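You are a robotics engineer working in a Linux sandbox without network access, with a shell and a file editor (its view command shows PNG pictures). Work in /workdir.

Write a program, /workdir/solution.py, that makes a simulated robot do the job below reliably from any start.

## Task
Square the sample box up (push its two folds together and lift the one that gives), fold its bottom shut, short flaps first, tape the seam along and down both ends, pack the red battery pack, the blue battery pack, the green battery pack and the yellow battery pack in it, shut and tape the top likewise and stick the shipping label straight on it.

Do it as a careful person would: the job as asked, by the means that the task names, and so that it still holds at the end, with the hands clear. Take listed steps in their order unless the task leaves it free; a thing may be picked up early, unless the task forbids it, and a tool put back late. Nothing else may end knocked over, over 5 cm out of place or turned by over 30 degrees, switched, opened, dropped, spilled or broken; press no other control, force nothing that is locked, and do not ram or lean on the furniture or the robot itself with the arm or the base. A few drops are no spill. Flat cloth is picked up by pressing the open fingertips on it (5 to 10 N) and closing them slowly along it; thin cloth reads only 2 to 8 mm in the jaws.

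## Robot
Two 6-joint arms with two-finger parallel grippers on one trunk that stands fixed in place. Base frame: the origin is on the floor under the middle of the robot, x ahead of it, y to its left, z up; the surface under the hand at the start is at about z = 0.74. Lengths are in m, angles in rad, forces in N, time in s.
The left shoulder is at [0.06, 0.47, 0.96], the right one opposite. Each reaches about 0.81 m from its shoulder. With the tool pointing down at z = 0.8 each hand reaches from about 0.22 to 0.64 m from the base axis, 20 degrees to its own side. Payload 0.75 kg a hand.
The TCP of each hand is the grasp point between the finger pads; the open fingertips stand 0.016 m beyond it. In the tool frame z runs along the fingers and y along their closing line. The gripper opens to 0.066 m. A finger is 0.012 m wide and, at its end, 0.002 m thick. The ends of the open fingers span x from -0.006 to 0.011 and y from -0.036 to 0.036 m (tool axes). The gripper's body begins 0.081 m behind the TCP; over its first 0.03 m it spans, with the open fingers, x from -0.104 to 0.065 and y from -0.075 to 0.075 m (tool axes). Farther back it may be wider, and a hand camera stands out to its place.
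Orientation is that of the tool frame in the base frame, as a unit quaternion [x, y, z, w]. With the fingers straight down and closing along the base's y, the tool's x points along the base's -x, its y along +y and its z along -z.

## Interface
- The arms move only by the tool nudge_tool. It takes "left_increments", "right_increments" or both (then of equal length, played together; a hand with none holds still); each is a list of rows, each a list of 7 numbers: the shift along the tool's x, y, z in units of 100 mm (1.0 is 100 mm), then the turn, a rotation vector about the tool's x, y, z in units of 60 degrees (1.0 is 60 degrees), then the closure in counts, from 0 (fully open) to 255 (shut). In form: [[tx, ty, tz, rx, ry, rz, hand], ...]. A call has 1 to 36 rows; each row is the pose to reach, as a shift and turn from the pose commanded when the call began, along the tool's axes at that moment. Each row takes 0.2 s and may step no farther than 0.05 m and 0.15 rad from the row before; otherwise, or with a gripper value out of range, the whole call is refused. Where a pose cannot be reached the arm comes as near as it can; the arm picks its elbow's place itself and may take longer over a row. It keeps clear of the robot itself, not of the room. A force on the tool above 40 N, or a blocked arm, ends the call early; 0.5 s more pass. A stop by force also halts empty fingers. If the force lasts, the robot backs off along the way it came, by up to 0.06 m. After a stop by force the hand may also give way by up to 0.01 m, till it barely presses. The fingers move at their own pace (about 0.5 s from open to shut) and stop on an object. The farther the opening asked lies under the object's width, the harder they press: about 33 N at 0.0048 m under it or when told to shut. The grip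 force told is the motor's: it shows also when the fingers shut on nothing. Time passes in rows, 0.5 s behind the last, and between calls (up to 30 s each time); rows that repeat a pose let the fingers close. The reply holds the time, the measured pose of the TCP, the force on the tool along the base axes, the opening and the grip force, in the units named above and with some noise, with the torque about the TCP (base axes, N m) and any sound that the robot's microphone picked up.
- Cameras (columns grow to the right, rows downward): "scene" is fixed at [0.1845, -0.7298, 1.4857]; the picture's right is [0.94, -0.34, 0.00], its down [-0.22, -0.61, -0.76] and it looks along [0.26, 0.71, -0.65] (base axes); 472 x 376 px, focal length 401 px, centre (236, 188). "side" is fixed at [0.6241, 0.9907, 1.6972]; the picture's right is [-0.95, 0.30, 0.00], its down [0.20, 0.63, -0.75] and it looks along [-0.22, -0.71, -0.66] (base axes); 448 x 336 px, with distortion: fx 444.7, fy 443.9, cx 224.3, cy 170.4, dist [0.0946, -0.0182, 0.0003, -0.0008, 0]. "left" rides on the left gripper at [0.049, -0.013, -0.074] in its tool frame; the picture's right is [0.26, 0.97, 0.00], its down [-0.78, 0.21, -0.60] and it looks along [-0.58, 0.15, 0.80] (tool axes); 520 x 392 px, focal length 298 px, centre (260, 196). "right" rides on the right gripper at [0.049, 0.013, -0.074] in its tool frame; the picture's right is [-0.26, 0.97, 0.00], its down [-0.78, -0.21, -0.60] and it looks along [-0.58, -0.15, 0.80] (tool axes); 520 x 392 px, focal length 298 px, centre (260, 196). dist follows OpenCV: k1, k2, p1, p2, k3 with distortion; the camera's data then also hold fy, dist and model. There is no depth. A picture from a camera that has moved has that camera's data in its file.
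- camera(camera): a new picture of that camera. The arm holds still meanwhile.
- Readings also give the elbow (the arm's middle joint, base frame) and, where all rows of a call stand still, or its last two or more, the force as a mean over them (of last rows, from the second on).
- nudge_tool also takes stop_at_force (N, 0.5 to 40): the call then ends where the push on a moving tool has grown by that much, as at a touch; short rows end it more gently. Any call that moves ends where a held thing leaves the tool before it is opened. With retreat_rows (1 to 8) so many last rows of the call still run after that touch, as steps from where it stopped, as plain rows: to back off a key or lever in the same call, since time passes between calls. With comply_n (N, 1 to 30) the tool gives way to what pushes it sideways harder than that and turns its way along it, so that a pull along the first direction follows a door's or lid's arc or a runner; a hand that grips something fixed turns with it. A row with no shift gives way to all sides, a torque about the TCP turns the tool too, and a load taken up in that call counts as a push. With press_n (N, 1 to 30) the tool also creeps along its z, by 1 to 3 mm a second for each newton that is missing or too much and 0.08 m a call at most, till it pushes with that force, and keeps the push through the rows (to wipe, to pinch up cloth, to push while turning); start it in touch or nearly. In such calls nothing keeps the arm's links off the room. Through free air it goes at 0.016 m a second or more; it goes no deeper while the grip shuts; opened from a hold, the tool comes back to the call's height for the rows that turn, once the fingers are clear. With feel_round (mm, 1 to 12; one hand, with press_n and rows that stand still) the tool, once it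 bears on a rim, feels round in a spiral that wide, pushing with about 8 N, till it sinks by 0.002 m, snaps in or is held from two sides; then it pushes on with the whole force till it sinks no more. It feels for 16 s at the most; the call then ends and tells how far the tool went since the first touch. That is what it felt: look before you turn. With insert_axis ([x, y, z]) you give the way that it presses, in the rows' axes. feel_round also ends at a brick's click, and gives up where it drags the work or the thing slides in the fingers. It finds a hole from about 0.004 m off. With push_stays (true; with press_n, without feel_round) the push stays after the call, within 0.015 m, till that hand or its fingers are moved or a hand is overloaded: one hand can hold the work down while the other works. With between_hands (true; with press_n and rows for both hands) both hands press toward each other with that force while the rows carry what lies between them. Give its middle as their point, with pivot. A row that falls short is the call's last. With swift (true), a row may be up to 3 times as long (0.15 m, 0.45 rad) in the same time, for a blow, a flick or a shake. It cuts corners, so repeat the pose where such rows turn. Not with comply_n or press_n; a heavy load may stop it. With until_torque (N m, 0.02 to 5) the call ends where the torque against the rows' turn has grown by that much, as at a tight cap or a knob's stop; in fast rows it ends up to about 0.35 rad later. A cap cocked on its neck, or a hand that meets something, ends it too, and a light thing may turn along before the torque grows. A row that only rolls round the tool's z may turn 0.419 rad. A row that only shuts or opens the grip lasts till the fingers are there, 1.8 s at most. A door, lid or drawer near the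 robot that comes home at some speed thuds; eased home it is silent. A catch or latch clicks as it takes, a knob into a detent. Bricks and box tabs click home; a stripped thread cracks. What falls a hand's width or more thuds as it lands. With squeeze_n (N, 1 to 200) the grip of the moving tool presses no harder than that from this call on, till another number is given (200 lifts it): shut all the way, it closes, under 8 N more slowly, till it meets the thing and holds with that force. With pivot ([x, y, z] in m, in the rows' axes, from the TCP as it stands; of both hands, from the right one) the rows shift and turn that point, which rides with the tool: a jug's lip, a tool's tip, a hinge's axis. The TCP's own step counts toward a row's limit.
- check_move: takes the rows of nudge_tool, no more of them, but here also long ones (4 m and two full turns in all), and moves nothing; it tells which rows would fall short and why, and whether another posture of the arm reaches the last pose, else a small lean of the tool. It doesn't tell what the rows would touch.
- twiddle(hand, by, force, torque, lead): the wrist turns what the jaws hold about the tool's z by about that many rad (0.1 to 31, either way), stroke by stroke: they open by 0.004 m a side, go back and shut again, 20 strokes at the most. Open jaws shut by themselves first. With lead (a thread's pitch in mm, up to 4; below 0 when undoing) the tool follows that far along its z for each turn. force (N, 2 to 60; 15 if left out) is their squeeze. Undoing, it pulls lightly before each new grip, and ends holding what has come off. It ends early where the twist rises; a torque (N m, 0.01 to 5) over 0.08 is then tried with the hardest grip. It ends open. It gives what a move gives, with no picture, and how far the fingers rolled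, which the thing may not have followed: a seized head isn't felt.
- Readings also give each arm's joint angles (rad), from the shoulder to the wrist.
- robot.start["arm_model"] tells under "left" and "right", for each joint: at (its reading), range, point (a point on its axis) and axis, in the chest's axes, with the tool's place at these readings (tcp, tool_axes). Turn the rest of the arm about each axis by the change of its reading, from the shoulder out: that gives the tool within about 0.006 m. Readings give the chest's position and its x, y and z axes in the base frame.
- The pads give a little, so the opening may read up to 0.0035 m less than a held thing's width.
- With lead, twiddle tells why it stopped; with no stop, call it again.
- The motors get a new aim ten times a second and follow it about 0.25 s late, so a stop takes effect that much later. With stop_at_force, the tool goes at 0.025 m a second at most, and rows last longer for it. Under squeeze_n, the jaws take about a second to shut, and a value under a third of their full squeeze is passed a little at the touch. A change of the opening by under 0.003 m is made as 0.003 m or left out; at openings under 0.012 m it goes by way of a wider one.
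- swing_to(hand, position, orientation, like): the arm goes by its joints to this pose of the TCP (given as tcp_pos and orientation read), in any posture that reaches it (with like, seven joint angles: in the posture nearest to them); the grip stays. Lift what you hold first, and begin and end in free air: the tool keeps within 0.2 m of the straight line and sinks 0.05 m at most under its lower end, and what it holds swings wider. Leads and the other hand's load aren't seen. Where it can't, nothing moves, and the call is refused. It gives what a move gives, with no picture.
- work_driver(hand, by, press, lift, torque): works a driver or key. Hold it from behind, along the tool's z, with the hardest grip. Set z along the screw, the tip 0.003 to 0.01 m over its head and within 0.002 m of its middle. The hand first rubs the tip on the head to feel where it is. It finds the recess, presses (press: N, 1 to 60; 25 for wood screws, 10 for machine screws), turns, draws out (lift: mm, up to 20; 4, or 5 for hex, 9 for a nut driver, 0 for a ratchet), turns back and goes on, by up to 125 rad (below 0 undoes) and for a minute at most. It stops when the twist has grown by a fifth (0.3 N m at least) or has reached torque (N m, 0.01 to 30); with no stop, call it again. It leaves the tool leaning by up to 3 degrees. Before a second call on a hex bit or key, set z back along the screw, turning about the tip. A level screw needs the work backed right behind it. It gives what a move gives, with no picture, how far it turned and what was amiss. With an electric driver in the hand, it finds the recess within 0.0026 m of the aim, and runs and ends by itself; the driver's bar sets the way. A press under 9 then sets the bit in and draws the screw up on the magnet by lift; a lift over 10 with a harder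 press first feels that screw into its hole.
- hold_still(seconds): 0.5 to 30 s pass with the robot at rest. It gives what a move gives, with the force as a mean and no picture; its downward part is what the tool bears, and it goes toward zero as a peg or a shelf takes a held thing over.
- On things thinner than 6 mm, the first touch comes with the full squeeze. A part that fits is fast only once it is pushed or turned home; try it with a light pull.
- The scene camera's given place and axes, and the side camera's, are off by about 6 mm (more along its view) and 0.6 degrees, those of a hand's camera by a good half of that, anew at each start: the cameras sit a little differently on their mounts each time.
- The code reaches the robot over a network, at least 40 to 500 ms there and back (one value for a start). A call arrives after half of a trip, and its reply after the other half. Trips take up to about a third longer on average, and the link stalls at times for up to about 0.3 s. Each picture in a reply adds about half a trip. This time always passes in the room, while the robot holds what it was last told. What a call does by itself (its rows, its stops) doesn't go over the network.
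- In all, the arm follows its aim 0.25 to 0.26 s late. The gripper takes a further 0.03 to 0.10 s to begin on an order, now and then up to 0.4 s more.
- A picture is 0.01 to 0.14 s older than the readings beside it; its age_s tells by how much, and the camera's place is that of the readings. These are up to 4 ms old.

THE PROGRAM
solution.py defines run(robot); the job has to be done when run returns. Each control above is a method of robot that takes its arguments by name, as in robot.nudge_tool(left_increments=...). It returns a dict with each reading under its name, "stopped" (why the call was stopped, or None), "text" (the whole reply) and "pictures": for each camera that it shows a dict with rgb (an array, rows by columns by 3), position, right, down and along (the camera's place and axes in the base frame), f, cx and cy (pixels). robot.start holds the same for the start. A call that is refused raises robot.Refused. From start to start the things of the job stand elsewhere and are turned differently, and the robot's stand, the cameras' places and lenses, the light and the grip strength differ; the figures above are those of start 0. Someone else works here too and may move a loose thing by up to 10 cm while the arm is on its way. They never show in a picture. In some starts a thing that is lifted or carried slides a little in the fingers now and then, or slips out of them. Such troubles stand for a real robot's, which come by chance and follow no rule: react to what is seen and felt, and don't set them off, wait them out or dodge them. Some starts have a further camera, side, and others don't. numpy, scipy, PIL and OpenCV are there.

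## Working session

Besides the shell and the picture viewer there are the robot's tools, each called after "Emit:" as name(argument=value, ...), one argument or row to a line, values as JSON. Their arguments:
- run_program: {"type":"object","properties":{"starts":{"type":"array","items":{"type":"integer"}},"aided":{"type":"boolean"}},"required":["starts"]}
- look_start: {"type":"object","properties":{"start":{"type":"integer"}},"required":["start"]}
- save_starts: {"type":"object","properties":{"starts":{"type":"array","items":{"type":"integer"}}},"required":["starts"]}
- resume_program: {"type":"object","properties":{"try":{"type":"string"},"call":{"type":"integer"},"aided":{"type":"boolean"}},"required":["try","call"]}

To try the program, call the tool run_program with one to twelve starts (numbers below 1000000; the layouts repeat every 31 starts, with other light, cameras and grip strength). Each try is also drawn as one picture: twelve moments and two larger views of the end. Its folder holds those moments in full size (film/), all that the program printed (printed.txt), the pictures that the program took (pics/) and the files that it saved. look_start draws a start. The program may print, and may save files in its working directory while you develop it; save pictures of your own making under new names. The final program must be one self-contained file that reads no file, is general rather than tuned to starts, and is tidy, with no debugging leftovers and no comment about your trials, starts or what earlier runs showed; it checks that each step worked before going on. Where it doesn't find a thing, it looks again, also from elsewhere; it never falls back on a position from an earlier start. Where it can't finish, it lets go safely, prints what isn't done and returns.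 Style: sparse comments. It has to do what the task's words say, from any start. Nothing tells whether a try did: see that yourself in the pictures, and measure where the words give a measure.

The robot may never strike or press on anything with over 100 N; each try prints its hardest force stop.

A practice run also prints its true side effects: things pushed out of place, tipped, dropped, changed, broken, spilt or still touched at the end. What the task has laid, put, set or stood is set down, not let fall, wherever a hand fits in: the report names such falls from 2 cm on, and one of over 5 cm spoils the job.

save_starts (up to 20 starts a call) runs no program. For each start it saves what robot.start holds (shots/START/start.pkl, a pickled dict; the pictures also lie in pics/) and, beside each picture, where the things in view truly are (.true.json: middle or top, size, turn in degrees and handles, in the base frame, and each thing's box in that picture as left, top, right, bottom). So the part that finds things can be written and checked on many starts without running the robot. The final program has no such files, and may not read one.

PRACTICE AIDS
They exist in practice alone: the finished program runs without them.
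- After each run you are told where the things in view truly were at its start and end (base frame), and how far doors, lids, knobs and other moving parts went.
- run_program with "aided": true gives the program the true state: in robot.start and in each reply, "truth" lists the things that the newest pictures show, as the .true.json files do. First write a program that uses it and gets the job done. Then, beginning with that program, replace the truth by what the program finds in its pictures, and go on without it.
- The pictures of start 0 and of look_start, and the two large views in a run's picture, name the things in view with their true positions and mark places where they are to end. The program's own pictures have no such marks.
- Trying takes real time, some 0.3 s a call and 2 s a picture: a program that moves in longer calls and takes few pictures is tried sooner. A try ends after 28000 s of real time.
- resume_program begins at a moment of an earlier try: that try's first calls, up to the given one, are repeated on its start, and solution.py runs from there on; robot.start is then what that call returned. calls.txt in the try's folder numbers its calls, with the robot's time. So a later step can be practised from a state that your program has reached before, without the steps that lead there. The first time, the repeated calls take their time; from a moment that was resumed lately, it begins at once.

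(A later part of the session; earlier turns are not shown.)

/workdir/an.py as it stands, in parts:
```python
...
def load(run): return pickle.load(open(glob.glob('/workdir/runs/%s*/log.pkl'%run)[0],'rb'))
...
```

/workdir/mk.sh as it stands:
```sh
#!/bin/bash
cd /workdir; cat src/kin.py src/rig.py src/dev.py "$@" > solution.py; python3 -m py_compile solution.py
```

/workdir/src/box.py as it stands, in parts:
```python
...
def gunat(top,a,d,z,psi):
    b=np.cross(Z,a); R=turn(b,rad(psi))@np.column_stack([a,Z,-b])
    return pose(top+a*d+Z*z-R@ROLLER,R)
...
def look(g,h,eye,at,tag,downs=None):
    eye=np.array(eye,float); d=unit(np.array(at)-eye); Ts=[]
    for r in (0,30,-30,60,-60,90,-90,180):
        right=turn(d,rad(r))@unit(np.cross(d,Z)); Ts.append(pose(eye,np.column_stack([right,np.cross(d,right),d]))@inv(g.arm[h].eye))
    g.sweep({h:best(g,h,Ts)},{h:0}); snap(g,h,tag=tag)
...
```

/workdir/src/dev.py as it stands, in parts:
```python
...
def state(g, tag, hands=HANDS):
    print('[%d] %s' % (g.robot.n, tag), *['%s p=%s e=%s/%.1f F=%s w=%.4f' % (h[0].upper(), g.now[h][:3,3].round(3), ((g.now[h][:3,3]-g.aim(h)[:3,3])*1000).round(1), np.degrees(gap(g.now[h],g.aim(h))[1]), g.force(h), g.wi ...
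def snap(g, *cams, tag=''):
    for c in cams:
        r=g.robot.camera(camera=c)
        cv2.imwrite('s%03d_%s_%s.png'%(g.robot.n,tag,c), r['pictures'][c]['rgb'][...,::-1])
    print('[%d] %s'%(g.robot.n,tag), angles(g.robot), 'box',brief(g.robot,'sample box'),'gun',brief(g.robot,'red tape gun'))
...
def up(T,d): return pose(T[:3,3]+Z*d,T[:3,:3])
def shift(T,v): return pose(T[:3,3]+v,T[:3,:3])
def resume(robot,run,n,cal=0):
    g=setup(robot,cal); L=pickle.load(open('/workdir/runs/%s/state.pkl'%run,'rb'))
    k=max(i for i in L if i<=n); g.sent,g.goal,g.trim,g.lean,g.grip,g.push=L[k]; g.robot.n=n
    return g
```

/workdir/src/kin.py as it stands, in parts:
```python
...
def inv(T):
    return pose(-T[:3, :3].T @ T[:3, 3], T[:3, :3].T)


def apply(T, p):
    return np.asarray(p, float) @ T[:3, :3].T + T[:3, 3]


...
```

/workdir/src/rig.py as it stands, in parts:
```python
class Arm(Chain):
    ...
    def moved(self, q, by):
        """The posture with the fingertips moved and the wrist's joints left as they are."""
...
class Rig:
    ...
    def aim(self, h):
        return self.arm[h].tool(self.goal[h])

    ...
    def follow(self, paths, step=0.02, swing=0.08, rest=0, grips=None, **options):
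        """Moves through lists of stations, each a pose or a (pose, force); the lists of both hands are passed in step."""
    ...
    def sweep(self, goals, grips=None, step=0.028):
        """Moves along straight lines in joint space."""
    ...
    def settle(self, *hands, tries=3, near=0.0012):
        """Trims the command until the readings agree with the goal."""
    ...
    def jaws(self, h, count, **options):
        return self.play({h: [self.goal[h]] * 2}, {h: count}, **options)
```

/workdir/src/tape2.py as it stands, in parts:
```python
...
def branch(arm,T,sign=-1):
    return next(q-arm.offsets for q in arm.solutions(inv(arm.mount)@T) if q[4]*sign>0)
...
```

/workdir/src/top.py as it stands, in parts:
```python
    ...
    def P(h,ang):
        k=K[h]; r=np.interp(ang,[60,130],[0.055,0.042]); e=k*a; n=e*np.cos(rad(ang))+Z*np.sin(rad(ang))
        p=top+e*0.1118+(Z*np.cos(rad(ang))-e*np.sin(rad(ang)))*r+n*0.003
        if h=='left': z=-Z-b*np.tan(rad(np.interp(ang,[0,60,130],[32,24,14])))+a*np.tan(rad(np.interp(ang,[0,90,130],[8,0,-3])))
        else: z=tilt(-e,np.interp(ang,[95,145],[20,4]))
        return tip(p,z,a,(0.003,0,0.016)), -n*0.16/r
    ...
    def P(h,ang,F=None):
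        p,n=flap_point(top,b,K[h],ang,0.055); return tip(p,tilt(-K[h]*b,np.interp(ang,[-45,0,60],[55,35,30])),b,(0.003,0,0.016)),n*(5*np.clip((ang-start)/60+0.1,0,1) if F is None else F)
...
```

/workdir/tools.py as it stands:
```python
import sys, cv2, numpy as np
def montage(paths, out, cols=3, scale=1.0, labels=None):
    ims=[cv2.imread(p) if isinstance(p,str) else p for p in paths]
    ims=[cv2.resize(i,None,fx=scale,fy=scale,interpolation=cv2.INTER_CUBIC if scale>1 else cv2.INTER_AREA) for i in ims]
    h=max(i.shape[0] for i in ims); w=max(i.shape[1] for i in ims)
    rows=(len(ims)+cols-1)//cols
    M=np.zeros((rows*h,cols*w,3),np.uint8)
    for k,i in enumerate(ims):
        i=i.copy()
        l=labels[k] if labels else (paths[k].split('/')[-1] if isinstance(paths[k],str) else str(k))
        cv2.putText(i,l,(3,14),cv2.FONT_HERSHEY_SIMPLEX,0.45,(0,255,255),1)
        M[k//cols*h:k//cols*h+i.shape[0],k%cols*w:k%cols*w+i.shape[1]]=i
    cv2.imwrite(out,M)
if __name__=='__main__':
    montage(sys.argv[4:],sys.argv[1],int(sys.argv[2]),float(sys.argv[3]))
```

View /workdir/v/a.png

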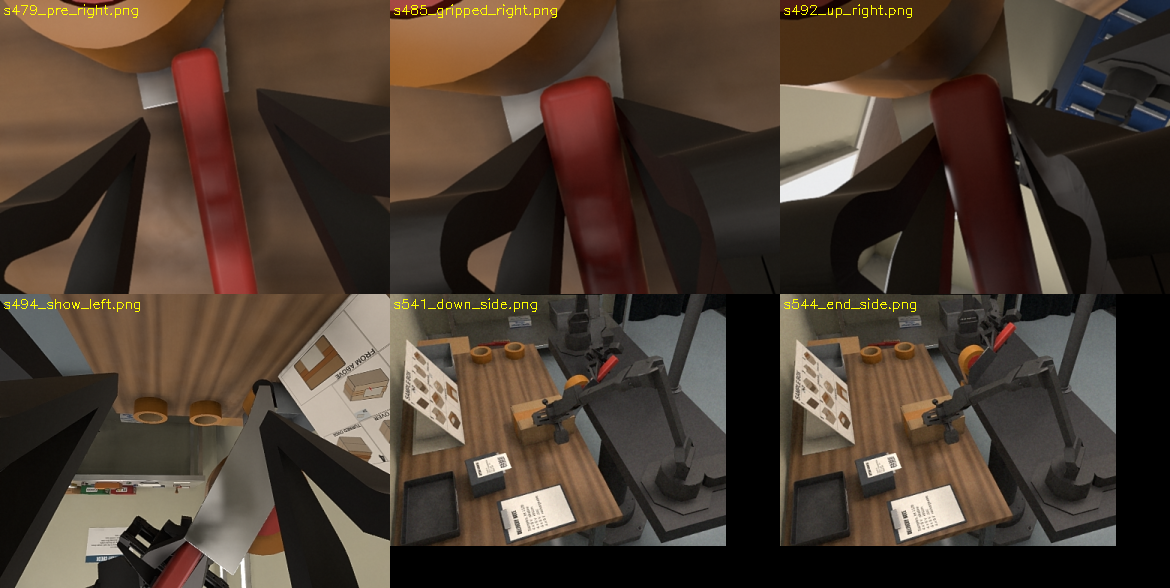

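```bash
cd /workdir && cat > src/e32.py <<'E'
def main(robot):
    g=resume(robot,'038_start0',544); h='right'; arm=g.arm[h]; H,top,a,q=pickle.load(open('/workdir/runs/038_start0/tape.pkl','rb')); b=np.cross(Z,a)
    arm.centre=apply(H,[0.02,0,0.025]); arm.load=4.0; P=lambda d,z,psi: gunat(top,a,d,z,psi)@inv(H)
    g.follow({'left':[up(g.aim('left'),0.01),shift(g.aim('left'),[0,0.12,0.1])]})
    g.follow({h:[shift(P(-0.03,0.1,30),-b*0.1)]}); g.sweep({h:branch(arm,shift(P(0.14,0.09,55),-b*0.2))})
    q=arm.moved(q,np.array([-0.003,0,0.002]))
    g.sweep({h:arm.moved(q,Z*0.16)}); g.sweep({h:arm.moved(q,Z*0.015)},step=0.015); g.settle(h); g.sweep({h:q},step=0.005); arm.load=0; arm.point=0.016*Z; state(g,'put',[h]); g.jaws(h,60); g.sweep({h:arm.moved(q,np.array([-0.02,0,0.06]))}); g.sweep({h:arm.moved(q,np.array([-0.04,0,0.2]))})
    look(g,'left',[0.14,0.03,0.96],[0.26,-0.02,0.80],'near'); look(g,'left',[0.36,0.1,1.06],[0.37,-0.01,0.83],'top'); look(g,'left',[0.58,0.13,0.95],[0.48,0,0.80],'far')
    look(g,'left',[0.5,0.2,1.0],[0.6,0.2,0.815],'label');  look(g,'left',[0.42,0.26,0.86],[0.56,0.2,0.815],'label2'); snap(g,'side','scene',tag='end')
E
./mk.sh src/box.py src/tape.py src/over.py src/top.py src/tape2.py src/e32.py
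```

```text
(no output)
```

Emit:
resume_program(
  try="038_start0",
  call=544,
  aided=true,
)

```text
start 0: the program ran to its end; ended at 1124 s after 5 calls; force stops 1, the hardest at 48 N; side effects: none; picture: runs/039_start0/film.png
truly, at the start (base frame, m): sample box middle [0.406, -0.097, 0.742], turned -71.0 degrees; battery pack middle [0.334, 0.134, 0.75], turned 167.0 degrees; sample box inside top [0.368, -0.11, 0.818], turned -71.0 degrees; battery pack middle [0.301, 0.311, 0.75], turned -67.0 degrees; battery pack middle [0.473, 0.112, 0.75], turned 18.0 degrees; battery pack middle [0.46, 0.237, 0.75], turned 10.0 degrees; shipping label middle [0.607, 0.198, 0.815], turned -85.0 degrees; sample box left bottom flap middle [0.319, -0.09, 0.748], turned to 0.0 degrees (shut 90.0, open 0.0); sample box front bottom flap middle [0.327, -0.124, 0.742], turned to 0.0 degrees (shut 90.0, open 0.0); sample box left wall middle [0.395, -0.064, 0.748], turned to 2.0 degrees (shut 90.0, open 0.0); sample box left top flap middle [0.47, -0.038, 0.748], turned to 0.0 degrees (shut 90.0, open 0.0); clipboard middle [0.5, 0.375, 0.746], turned -88.0 degrees; sample box back bottom flap middle [0.375, -0.266, 0.751], turned to 0.0 degrees (shut 90.0, open 0.0); sample box front top flap middle [0.485, -0.07, 0.742], turned to 0.0 degrees (shut 90.0, open 0.0); sample box back wall middle [0.454, -0.239, 0.751], turned to 178.0 degrees (shut 90.0, open 0.0); label feeder middle [0.633, 0.2, 0.777], turned -85.0 degrees
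truly, at the end (base frame, m): sample box middle [0.402, -0.067, 0.787], turned -174.0 degrees; battery pack middle [0.396, 0.007, 0.793], turned -85.0 degrees; battery pack middle [0.395, 0.004, 0.773], turned 95.0 degrees; battery pack middle [0.393, 0.008, 0.813], turned 94.0 degrees; shipping label middle [0.607, 0.198, 0.815], turned -85.0 degrees; red tape gun middle [0.492, -0.296, 0.767], turned -119.0 degrees; sample box back top flap middle [0.389, 0.056, 0.857], turned to 51.5 degrees (shut 90.0, open 0.0); spare tape roll middle [0.36, -0.635, 0.764], turned 90.0 degrees; sample box back wall middle [0.386, 0.086, 0.787], turned to 90.2 degrees (shut 90.0, open 0.0); sample box right top flap middle [0.321, 0.001, 0.831], turned to 87.1 degrees (shut 90.0, open 0.0); sample box left top flap middle [0.468, 0.017, 0.831], turned to 87.0 degrees (shut 90.0, open 0.0); sample box front top flap middle [0.399, -0.038, 0.858], turned to 50.1 degrees (shut 90.0, open 0.0); spare tape roll middle [0.54, -0.64, 0.764], turned 90.0 degrees; sample box right wall middle [0.283, -0.002, 0.787], turned to 89.8 degrees (shut 90.0, open 0.0); sample box left wall middle [0.505, 0.021, 0.787], turned to 89.8 degrees (shut 90.0, open 0.0); sample box right bottom flap middle [0.321, 0.001, 0.745], turned to 89.7 degrees (shut 90.0, open 0.0)
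truly, parts that move: sample box left bottom flap turns from 90 (shut) to 0 (open) degrees: 0 at the start, 0 to 89.7 on the way, 89.7 at the end; sample box front bottom flap turns from 90 (shut) to 0 (open) degrees: 0 at the start, 0 to 90 on the way, 90 at the end; sample box left wall turns from 90 (shut) to 0 (open) degrees: 2 at the start, 2 to 89.9 on the way, 89.8 at the end; sample box left top flap turns from 90 (shut) to 0 (open) degrees: 0 at the start, 0 to 90 on the way, 87 at the end; sample box back bottom flap turns from 90 (shut) to 0 (open) degrees: 0 at the start, 0 to 0 on the way, 0 at the end; sample box front top flap turns from 90 (shut) to 0 (open) degrees: 0 at the start, -40.4 to 90.3 on the way, 50.1 at the end; sample box back wall turns from 90 (shut) to 0 (open) degrees: 178 at the start, 90.1 to 178 on the way, 90.2 at the end; sample box back top flap turns from 90 (shut) to 0 (open) degrees: -41.3 at the start, -41.3 to 90.3 on the way, 51.5 at the end
   [549] stopped in row 3 (right hand): the force on the tool passed its limit at 48 N (the readings are from after the stop); the commanded pose is now the measured one
Traceback (most recent call last):
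  File "solution.py", line 329, in run
    try: main(robot)
         ~~~~^^^^^^^
  File "solution.py", line 670, in main
    g.sweep({h:arm.moved(q,Z*0.16)}); g.sweep({h:arm.moved(q,Z*0.015)},step=0.015); g.settle(h); g.sweep({h:q},step=0.005); arm.load=0; arm.point=0.016*Z; state(g,'put',[h]); g.jaws(h,60); g.sweep({h:arm.moved(q,np.array([-0.02,0,0.06]))}); g.sweep({h:arm.moved(q,np.array([-0.04,0,0.2]))})
                                      ~~~~~~~^^^^^^^^^^^^^^^^^^^^^^^^^^^^^^^^^^^^^
  File "solution.py", line 260, in sweep
    return self.play({h: Q[1:] for h, Q in tracks.items()}, grips)
           ~~~~~~~~~^^^^^^^^^^^^^^^^^^^^^^^^^^^^^^^^^^^^^^^^^^^^^^
  File "solution.py", line 221, in play
    raise Stopped(self.last['stopped'])
<run_path>.Stopped: stopped in row 3 (right hand): the force on the tool passed its limit at 48 N (the readings are from after the stop); the commanded pose is now the measured one
```

```bash
cd /workdir && cat runs/039_start0/calls.txt | tail -6 | cut -c1-200; ls runs/039_start0/film; python3 - <<'E'
exec(open('an.py').read())
L=load('039')
for e in L:
    r=e['reply']; print(e['n'],r['time'],np.delete(r['right_joint angles'],2),e['goal']['right'],r['right_tcp_pos'],r['right_width'],r['stopped'],len(e['args'].get('right_increments',[])))
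E
python3 tools.py v/a.png 4 0.45 runs/039_start0/film/*.png
```

```text
544 1106.9 s camera
545 1110.7 s nudge_tool
546 1111.9 s nudge_tool
547 1116.5 s nudge_tool
548 1122.5 s nudge_tool
549 1124.0 s nudge_tool
00_940s.png
01_940s.png
02_989s.png
03_989s.png
04_989s.png
05_1042s.png
06_1042s.png
07_1097s.png
08_1097s.png
09_1097s.png
10_1124s.png
11_1124s.png
545 1110.7 [ 1.475  0.298  2.77   0.283 -1.316 -1.208] [ 1.6077 -0.1752  2.2265  1.1683 -0.3699 -1.9968] [0.1474, -0.1204, 0.8936] 0.0 None 0
546 1111.9 [ 1.475  0.298  2.768  0.283 -1.316 -1.208] [ 1.2028 -0.4095  2.5302 -0.0117 -0.3094 -1.1371] [0.1476, -0.1205, 0.8937] 0.0 None 7
547 1116.5 [ 0.307  0.148  2.323 -1.381 -0.908 -0.035] [ 0.2843  0.0176  1.8414 -1.9093 -0.9919  0.7971] [0.3842, -0.2046, 0.935] 0.0 None 18
548 1122.5 [-0.038  0.6    2.766 -0.23  -1.3   -3.042] [-0.0342 -0.2587  2.6672 -0.5738 -0.1748 -2.776 ] [0.3834, -0.4383, 0.7873] 0.0 None 26
549 1124.0 [-0.03   0.586  2.756 -0.222 -1.248 -3.037] [-0.0316  0.2844  2.5047 -0.5738 -0.1748 -2.776 ] [0.3852, -0.438, 0.7837] 0.0 stopped in row 3 (right hand): the force on the tool passed its limit at 48 N (the readings are from after the stop); the commanded pose is now the measured one 11
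```

View /workdir/v/a.png

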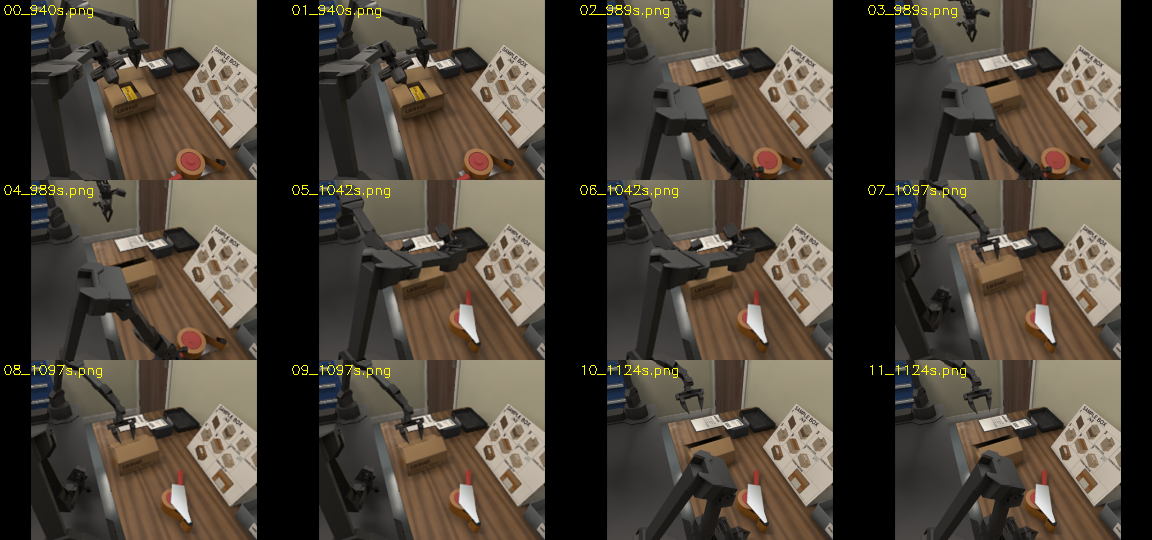

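```bash
cd /workdir && paste <(grep -A100 '^462 ' runs/038_start0/calls.txt) <(grep -A100 '^462 ' runs/039_start0/calls.txt) | awk '{d=$6-$2; if (d!=p) print $1,$2,$4,$6,d; p=d}' | head -30; python3 - <<'E'
exec(open('an.py').read())
L=load('038')
for e in L:
    if 484<=e['n']<=503 and e['call']!='camera':
        r=e['reply']; print(e['n'],r['time'],[k[0] for k in e['args']],len(e['args'].get('right_increments',[])),r['right_width'],r['right_wrist_torque'],r['right_grasp_force'])
E
```

```text
502 1027.7 nudge_tool 1027.1 -0.6
503 1029.3 nudge_tool 1028.7 -0.6
504 1030.5 nudge_tool 1030.0 -0.5
506 1033.1 nudge_tool 1032.4 -0.7
507 1035.9 nudge_tool 1035.2 -0.7
508 1037.1 nudge_tool 1036.4 -0.7
509 1038.3 nudge_tool 1037.7 -0.6
510 1039.6 nudge_tool 1038.9 -0.7
513 1044.7 nudge_tool 1044.0 -0.7
515 1049.1 nudge_tool 1048.4 -0.7
516 1050.3 nudge_tool 1049.7 -0.6
517 1051.6 nudge_tool 1050.9 -0.7
519 1054.8 nudge_tool 1054.1 -0.7
524 1069.5 nudge_tool 1068.9 -0.6
527 1074.7 nudge_tool 1074.1 -0.6
528 1075.3 camera 1074.7 -0.6
529 1080.2 nudge_tool 1079.6 -0.6
530 1085.0 nudge_tool 1084.3 -0.7
532 1089.8 nudge_tool 1089.2 -0.6
534 1095.5 nudge_tool 1094.8 -0.7
536 1097.9 nudge_tool 1097.3 -0.6
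537 1099.2 nudge_tool 1098.5 -0.7
538 1101.1 nudge_tool 1100.4 -0.7
540 1105.1 nudge_tool 1103.7 -1.4
541 1105.6 camera 1104.1 -1.5
543 1110.9 nudge_tool 1106.4 -4.5
545 1110.7 nudge_tool  -1110.7
546 1111.9 nudge_tool  -1111.9
547 1116.5 nudge_tool  -1116.5
548 1122.5 nudge_tool  -1122.5
484 988.7 ['r'] 2 0.0218 [0.12, -0.16, -0.01] 32.9
486 992.1 ['r'] 6 0.0218 [-0.13, 0.25, -0.03] 33.4
487 994.9 ['r'] 9 0.0218 [-0.14, 0.18, 0.07] 32.3
490 1002.9 ['r'] 27 0.0218 [0.03, 0.18, 0.0] 33.3
493 1009.2 ['l'] 0 0.0218 [0.03, 0.21, -0.05] 32.5
495 1015.3 ['l'] 0 0.0218 [0.02, 0.22, -0.01] 32.0
496 1016.5 ['l'] 0 0.0218 [0.02, 0.2, 0.0] 33.0
497 1017.7 ['l'] 0 0.0218 [-0.01, 0.21, -0.03] 32.6
498 1018.9 ['l'] 0 0.0218 [0.06, 0.22, -0.03] 33.2
499 1021.6 ['l'] 0 0.0218 [0.06, 0.21, -0.06] 32.8
500 1023.6 ['l'] 0 0.0218 [-0.01, 0.19, -0.02] 33.4
502 1027.7 ['r'] 11 0.0218 [0.07, 0.1, 0.0] 32.9
503 1029.3 ['r'] 3 0.0218 [-0.03, 0.14, 0.01] 33.1
```

```bash
cd /workdir; ls; ls src runs | head -120; wc -l src/*.py
```

```text
__pycache__
an.py
ba.py
ba2.py
ba3.py
ba4.py
cal_0.pkl
cal_8.pkl
crop.py
fr.py
last.sh
lay.py
mk.sh
pics
runs
shots
solution.py
src
start0
t0.py
t1.py
t10.py
t11.py
t12.py
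t13.py
t2.py
t3.py
t4.py
t5.py
t6.py
t7.py
t8.py
t9.py
tab.py
tools.py
v
runs:
003_start0
004_start0
004_start8
005_start8
006_start8
007_start8
008_start0
009_start0
010_start0
011_start0
012_start0
013_start0
013_start34
013_start8
014_start0
015_start0
016_start0
017_start0
018_start0
019_start0
020_start0
021_start0
022_start0
023_start0
024_start0
025_start0
026_start0
027_start0
028_start0
029_start0
030_start0
031_start0
032_start0
033_start0
034_start0
035_start0
036_start0
037_start0
038_start0
039_start0

src:
box.py
dev.py
e1.py
e10.py
e11.py
e12.py
e13.py
e14.py
e15.py
e16.py
e17.py
e18.py
e19.py
e2.py
e20.py
e21.py
e22.py
e23.py
e24.py
e25.py
e26.py
e27.py
e28.py
e29.py
e3.py
e30.py
e31.py
e32.py
e4.py
e5.py
e6.py
e7.py
e8.py
e9.py
kin.py
over.py
rig.py
rig0.py
tape.py
tape2.py
top.py
  134 src/box.py
   84 src/dev.py
   31 src/e1.py
   36 src/e10.py
   17 src/e11.py
   11 src/e12.py
    5 src/e13.py
    9 src/e14.py
   20 src/e15.py
   14 src/e16.py
   16 src/e17.py
    9 src/e18.py
   14 src/e19.py
   15 src/e2.py
   17 src/e20.py
   21 src/e21.py
   10 src/e22.py
   19 src/e23.py
   12 src/e24.py
    8 src/e25.py
   16 src/e26.py
   11 src/e27.py
    8 src/e28.py
   10 src/e29.py
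   19 src/e3.py
    4 src/e30.py
   14 src/e31.py
    9 src/e32.py
    8 src/e4.py
   27 src/e5.py
   27 src/e6.py
   32 src/e7.py
   17 src/e8.py
    9 src/e9.py
  112 src/kin.py
   51 src/over.py
  171 src/rig.py
   70 src/rig0.py
   42 src/tape.py
   46 src/tape2.py
   23 src/top.py
 1228 total
```

```bash
cd /workdir; cat src/kin.py src/rig.py
```

```text
import numpy as np
import cv2
from scipy.optimize import least_squares
from scipy.spatial.transform import Rotation as Rot

HANDS = ('left', 'right')
TABLE = 0.74
X, Y, Z = np.eye(3)
rad = np.radians


def unit(v):
    v = np.asarray(v, float)
    return v / np.linalg.norm(v)


def turn(axis, angle):
    return cv2.Rodrigues(np.asarray(axis, float) * angle)[0]


def rotvec(R):
    return Rot.from_matrix(R).as_rotvec()


def pose(p, R=None):
    T = np.eye(4)
    T[:3, 3] = p
    if R is not None:
        T[:3, :3] = R
    return T


def inv(T):
    return pose(-T[:3, :3].T @ T[:3, 3], T[:3, :3].T)


def apply(T, p):
    return np.asarray(p, float) @ T[:3, :3].T + T[:3, 3]


def frame(z, y):
    z = unit(z)
    y = unit(np.asarray(y, float) - z * np.dot(y, z))
    return np.column_stack([np.cross(y, z), y, z])


def blend(A, B, t):
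    w = rotvec(A[:3, :3].T @ B[:3, :3])
    return pose(A[:3, 3] * (1 - t) + B[:3, 3] * t, A[:3, :3] @ turn(w, t))


def gap(A, B):
    return np.linalg.norm(A[:3, 3] - B[:3, 3]), np.linalg.norm(rotvec(A[:3, :3].T @ B[:3, :3]))


def wrap(a, period=2 * np.pi):
    return (a + period / 2) % period - period / 2


class Chain:
    """Kinematics of one arm: waist, shoulder, elbow and a spherical wrist."""
    UPPER, CRANK, FORE, HAND = 0.30594, 0.1974, 0.30, 0.1998
    LOW = np.array([-3.054, -1.815, 0.035, -3.054, -1.832, -3.054])
    HIGH = np.array([3.054, 1.2217, 3.106, 3.054, 2.199, 3.054])

    def __init__(self, hand):
        self.sign = -1.0 if hand == 'left' else 1.0
        self.base = np.array([0.06, -0.47 * self.sign, 0.96])

    def links(self, q):
        s = self.sign
        R1 = turn(Z, s * q[0])
        elbow = self.base + R1 @ turn(Y, q[1] + self.CRANK) @ Z * self.UPPER
        R3 = R1 @ turn(Y, q[1] + q[2])
        wrist = elbow + R3[:, 2] * self.FORE
        R4 = R3 @ turn(Z, s * q[3])
        R6 = R4 @ turn(Y, q[4]) @ turn(Z, s * q[5])
        T = pose(wrist + R6[:, 2] * self.HAND, R6)
        points = np.array([self.base, self.base, elbow, wrist, wrist, wrist])
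        axes = np.array([s * Z, R1[:, 1], R1[:, 1], s * R3[:, 2], R4[:, 1], s * R6[:, 2]])
        return T, points, axes

    def fk(self, q):
        return self.links(q)[0]

    def jacobian(self, q):
        T, points, axes = self.links(q)
        return np.vstack([np.cross(axes, T[:3, 3] - points).T, axes.T])

    def solutions(self, T):
        s = self.sign
        w = T[:3, 3] - T[:3, 2] * self.HAND - self.base
        d = np.linalg.norm(w)
        if d > self.UPPER + self.FORE - 1e-4 or d < 0.05:
            return []
        a = np.arccos((d * d + self.UPPER ** 2 - self.FORE ** 2) / (2 * d * self.UPPER))
        b = np.arccos((d * d + self.FORE ** 2 - self.UPPER ** 2) / (2 * d * self.FORE))
        yaw, lean = np.arctan2(w[1], w[0]), np.arctan2(np.hypot(w[0], w[1]), w[2])
        q1 = lean - a - self.CRANK
        M = (turn(Z, yaw) @ turn(Y, lean + b)).T @ T[:3, :3]
        bend = np.arccos(np.clip(M[2, 2], -1, 1))
        return [np.array([s * yaw, q1, lean + b - q1, s * np.arctan2(k * M[1, 2], k * M[0, 2]), k * bend,
                          s * np.arctan2(k * M[2, 1], -k * M[2, 0])]) for k in (1, -1)]

    def ik(self, T, near):
        found = [np.r_[q[:3], near[3:] + wrap(q[3:] - near[3:])] for q in self.solutions(T)]
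        return min(found, key=lambda q: np.abs(q - near).sum()) if found else None

    def margin(self, q):
        if q is None:
            return -1.0
        return min((q - self.LOW).min(), (self.HIGH - q).min(), q[2] - self.CRANK - 0.12)


class Arm(Chain):
    """An arm with its calibration: joint offsets, base error and the camera's place on the hand."""
    STIFFNESS = np.array([72.0, 330, 220, 60, 65, 15])
    SAG = np.array([0, 0.0235, 0.025, 0.094, 0.07, 0])
    DRAG = np.array([0.0045, 0.0018, 0.006, 0.003, 0.0025, 0.005])
    LOADED_DRAG = np.array([0, 0.015, 0.007, 0.02, 0, 0])

    def __init__(self, hand):
        super().__init__(hand)
        self.offsets, self.mount, self.eye = np.zeros(6), np.eye(4), np.eye(4)
        self.point, self.load, self.centre = 0.016 * Z, 0.0, np.zeros(3)

    def tool(self, q):
        return self.mount @ self.fk(q + self.offsets)

    def reach(self, T, near):
        q = self.ik(inv(self.mount) @ T, near + self.offsets)
        return None if q is None else q - self.offsets

    def moved(self, q, by):
        """The posture with the fingertips moved and the wrist's joints left as they are."""
        q = q.copy()
        goal = apply(self.tool(q), 0.016 * Z) + by
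        for _ in range(6):
            T, points, axes = self.links(q + self.offsets)
            p = apply(T, 0.016 * Z)
            q[:3] += np.linalg.solve(np.cross(axes[:3], p - points[:3]).T, goal - apply(self.mount, p))
        return q

    def lead(self, q, lean, force):
        T, points, axes = self.links(q)
        masses = ((0.6, points[2], 2), (0.4, points[3], 3), (1.0, apply(T, -0.11 * Z), 6))
        weight = sum(m * np.cross(axes, p - points)[:, 2] * (np.arange(6) < n) for m, p, n in masses)
        torque = np.cross(axes, apply(T, self.point) - points) @ force + np.cross(axes, apply(T, self.centre) - points)[:, 2] * self.load
        return weight * self.SAG + lean * (self.DRAG + np.abs(weight) * self.LOADED_DRAG) + torque / self.STIFFNESS


class Trouble(Exception):
    pass


class Stopped(Trouble):
    pass


class Rig:
    """Both arms, commanded in calibrated base coordinates, with a force that the fingertips are to exert."""

    def __init__(self, robot):
        self.robot = robot
        self.arm = {h: Arm(h) for h in HANDS}
        self.q, self.now, self.width = {}, {}, {}
        self.take(robot.start)
        self.sent, self.goal, self.trim, self.lean, self.push = {}, {}, {}, {}, {}
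        self.grip = {h: 0 for h in HANDS}
        for h in HANDS:
            self.restart(h, self.q[h])

    def restart(self, h, q):
        self.sent[h], self.goal[h] = np.array(q, float), np.array(q, float)
        self.trim[h], self.lean[h], self.push[h] = np.zeros(6), np.zeros(6), np.zeros(3)

    def take(self, reply):
        self.last = reply
        for h, arm in self.arm.items():
            rough = np.delete(reply[h + '_joint angles'], 2)
            q = arm.ik(pose(reply[h + '_tcp_pos'], Rot.from_quat(reply[h + '_orientation']).as_matrix()), rough)
            self.q[h] = q if q is not None and np.abs(q - rough).max() < 0.01 else rough
            self.now[h] = arm.tool(self.q[h])
            self.width[h] = reply[h + '_width']

    def aim(self, h):
        return self.arm[h].tool(self.goal[h])

    def force(self, h):
        return np.array(self.last[h + '_wrist_force'])

    def swing(self, h, q):
        T = self.arm[h].fk(q)
        self.take(self.robot.swing_to(hand=h, position=T[:3, 3].tolist(), like=np.insert(q, 2, 0).tolist(),
                                      orientation=Rot.from_matrix(T[:3, :3]).as_quat().tolist()))
        self.restart(h, q)

    def play(self, tracks, grips=None, pushes=None, **options):
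        """Runs joint tracks of equal length, leading each joint by what its load and friction take."""
        count = len(next(iter(tracks.values())))
        for first in range(0, count, 36):
            rows = {}
            for h, track in tracks.items():
                arm = self.arm[h]
                back = inv(arm.fk(self.sent[h]))
                rows[h + '_increments'] = []
                for k in range(first, min(count, first + 36)):
                    self.lean[h] = np.clip(self.lean[h] + (track[k] - self.goal[h]) / 0.006, -1, 1)
                    self.goal[h] = track[k]
                    if pushes and h in pushes:
                        self.push[h] = pushes[h][k]
                    if grips and h in grips:
                        self.grip[h] = grips[h][k] if np.ndim(grips[h]) else grips[h]
                    self.sent[h] = track[k] + self.trim[h] + arm.lead(track[k], self.lean[h], self.push[h])
                    D = back @ arm.fk(self.sent[h])
                    rows[h + '_increments'].append(np.r_[D[:3, 3] * 10, rotvec(D[:3, :3]) * 3 / np.pi, self.grip[h]].tolist())
            self.take(self.robot.nudge_tool(**rows, **options))
            if self.last['stopped']:
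                for h in HANDS:
                    self.restart(h, self.q[h])
                raise Stopped(self.last['stopped'])
        return True

    def track(self, h, poses):
        q, out = self.goal[h], []
        for T in poses:
            q = self.arm[h].reach(T, q)
            if self.arm[h].margin(q) < 0:
                raise Trouble('the %s hand cannot reach %s %s' % (h, T[:3, 3].round(3), q))
            out.append(q)
        return out

    def follow(self, paths, step=0.02, swing=0.08, rest=0, grips=None, **options):
        """Moves through lists of stations, each a pose or a (pose, force); the lists of both hands are passed in step."""
        legs = {}
        for h, P in paths.items():
            legs[h] = [(self.aim(h), self.push[h])]
            for S in P if isinstance(P, list) else [P]:
                legs[h].append((S[0], np.asarray(S[1], float)) if isinstance(S, tuple) else (S, np.zeros(3)))
        poses, pushes = {h: [] for h in legs}, {h: [] for h in legs}
        for k in range(1, len(next(iter(legs.values())))):
            sizes = [(*gap(P[k - 1][0], P[k][0]), np.linalg.norm(P[k][1] - P[k - 1][1])) for P in legs.values()]
            n = max(1, int(np.ceil((np.array(sizes) / [step, swing, 3.0]).max() - 1e-6)))
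            for h, P in legs.items():
                for t in np.arange(1, n + 1) / n:
                    poses[h].append(blend(P[k - 1][0], P[k][0], t))
                    pushes[h].append(P[k - 1][1] * (1 - t) + P[k][1] * t)
        return self.play({h: self.track(h, P + P[-1:] * rest) for h, P in poses.items()}, grips,
                         {h: F + F[-1:] * rest for h, F in pushes.items()}, **options)

    def sweep(self, goals, grips=None, step=0.028):
        """Moves along straight lines in joint space."""
        goals = {h: q if np.ndim(q) == 1 else self.track(h, [q])[0] for h, q in goals.items()}
        for n in range(1, 200):
            tracks = {h: [self.goal[h] + (q - self.goal[h]) * k / n for k in range(n + 1)] for h, q in goals.items()}
            poses = {h: [self.arm[h].fk(q) for q in Q] for h, Q in tracks.items()}
            if all((np.array(gap(a, b)) < [step, 0.1]).all() for P in poses.values() for a, b in zip(P, P[1:])):
                for h in goals:
                    self.trim[h] = self.trim[h] * 0.5
                return self.play({h: Q[1:] for h, Q in tracks.items()}, grips)

    def settle(self, *hands, tries=3, near=0.0012):
        """Trims the command until the readings agree with the goal."""
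        for _ in range(tries):
            off = [h for h in hands if (np.array(gap(self.now[h], self.aim(h))) > [near, near * 10]).any()]
            if not off:
                break
            for h in off:
                self.trim[h] = np.clip(self.trim[h] + 0.8 * (self.goal[h] - self.q[h]), -0.08, 0.08)
            self.play({h: [self.goal[h]] for h in off})

    def steer(self, h, free):
        """Trims away the error of the working point, except along the way in which it presses."""
        arm, A = self.arm[h], self.aim(h)
        e = apply(A, arm.point) - apply(self.now[h], arm.point)
        w = rotvec(A[:3, :3] @ self.now[h][:3, :3].T)
        e = e - free * (e @ free) - np.cross(w, A[:3, :3] @ arm.point)
        J = arm.jacobian(self.goal[h] + arm.offsets) * np.repeat([1, 0.15], 3)[:, None]
        step = np.linalg.solve(J.T @ J + 1e-4 * np.eye(6), J.T @ np.r_[e, w * 0.15])
        self.trim[h] = np.clip(self.trim[h] + 0.7 * step, -0.08, 0.08)

    def jaws(self, h, count, **options):
        return self.play({h: [self.goal[h]] * 2}, {h: count}, **options)
```

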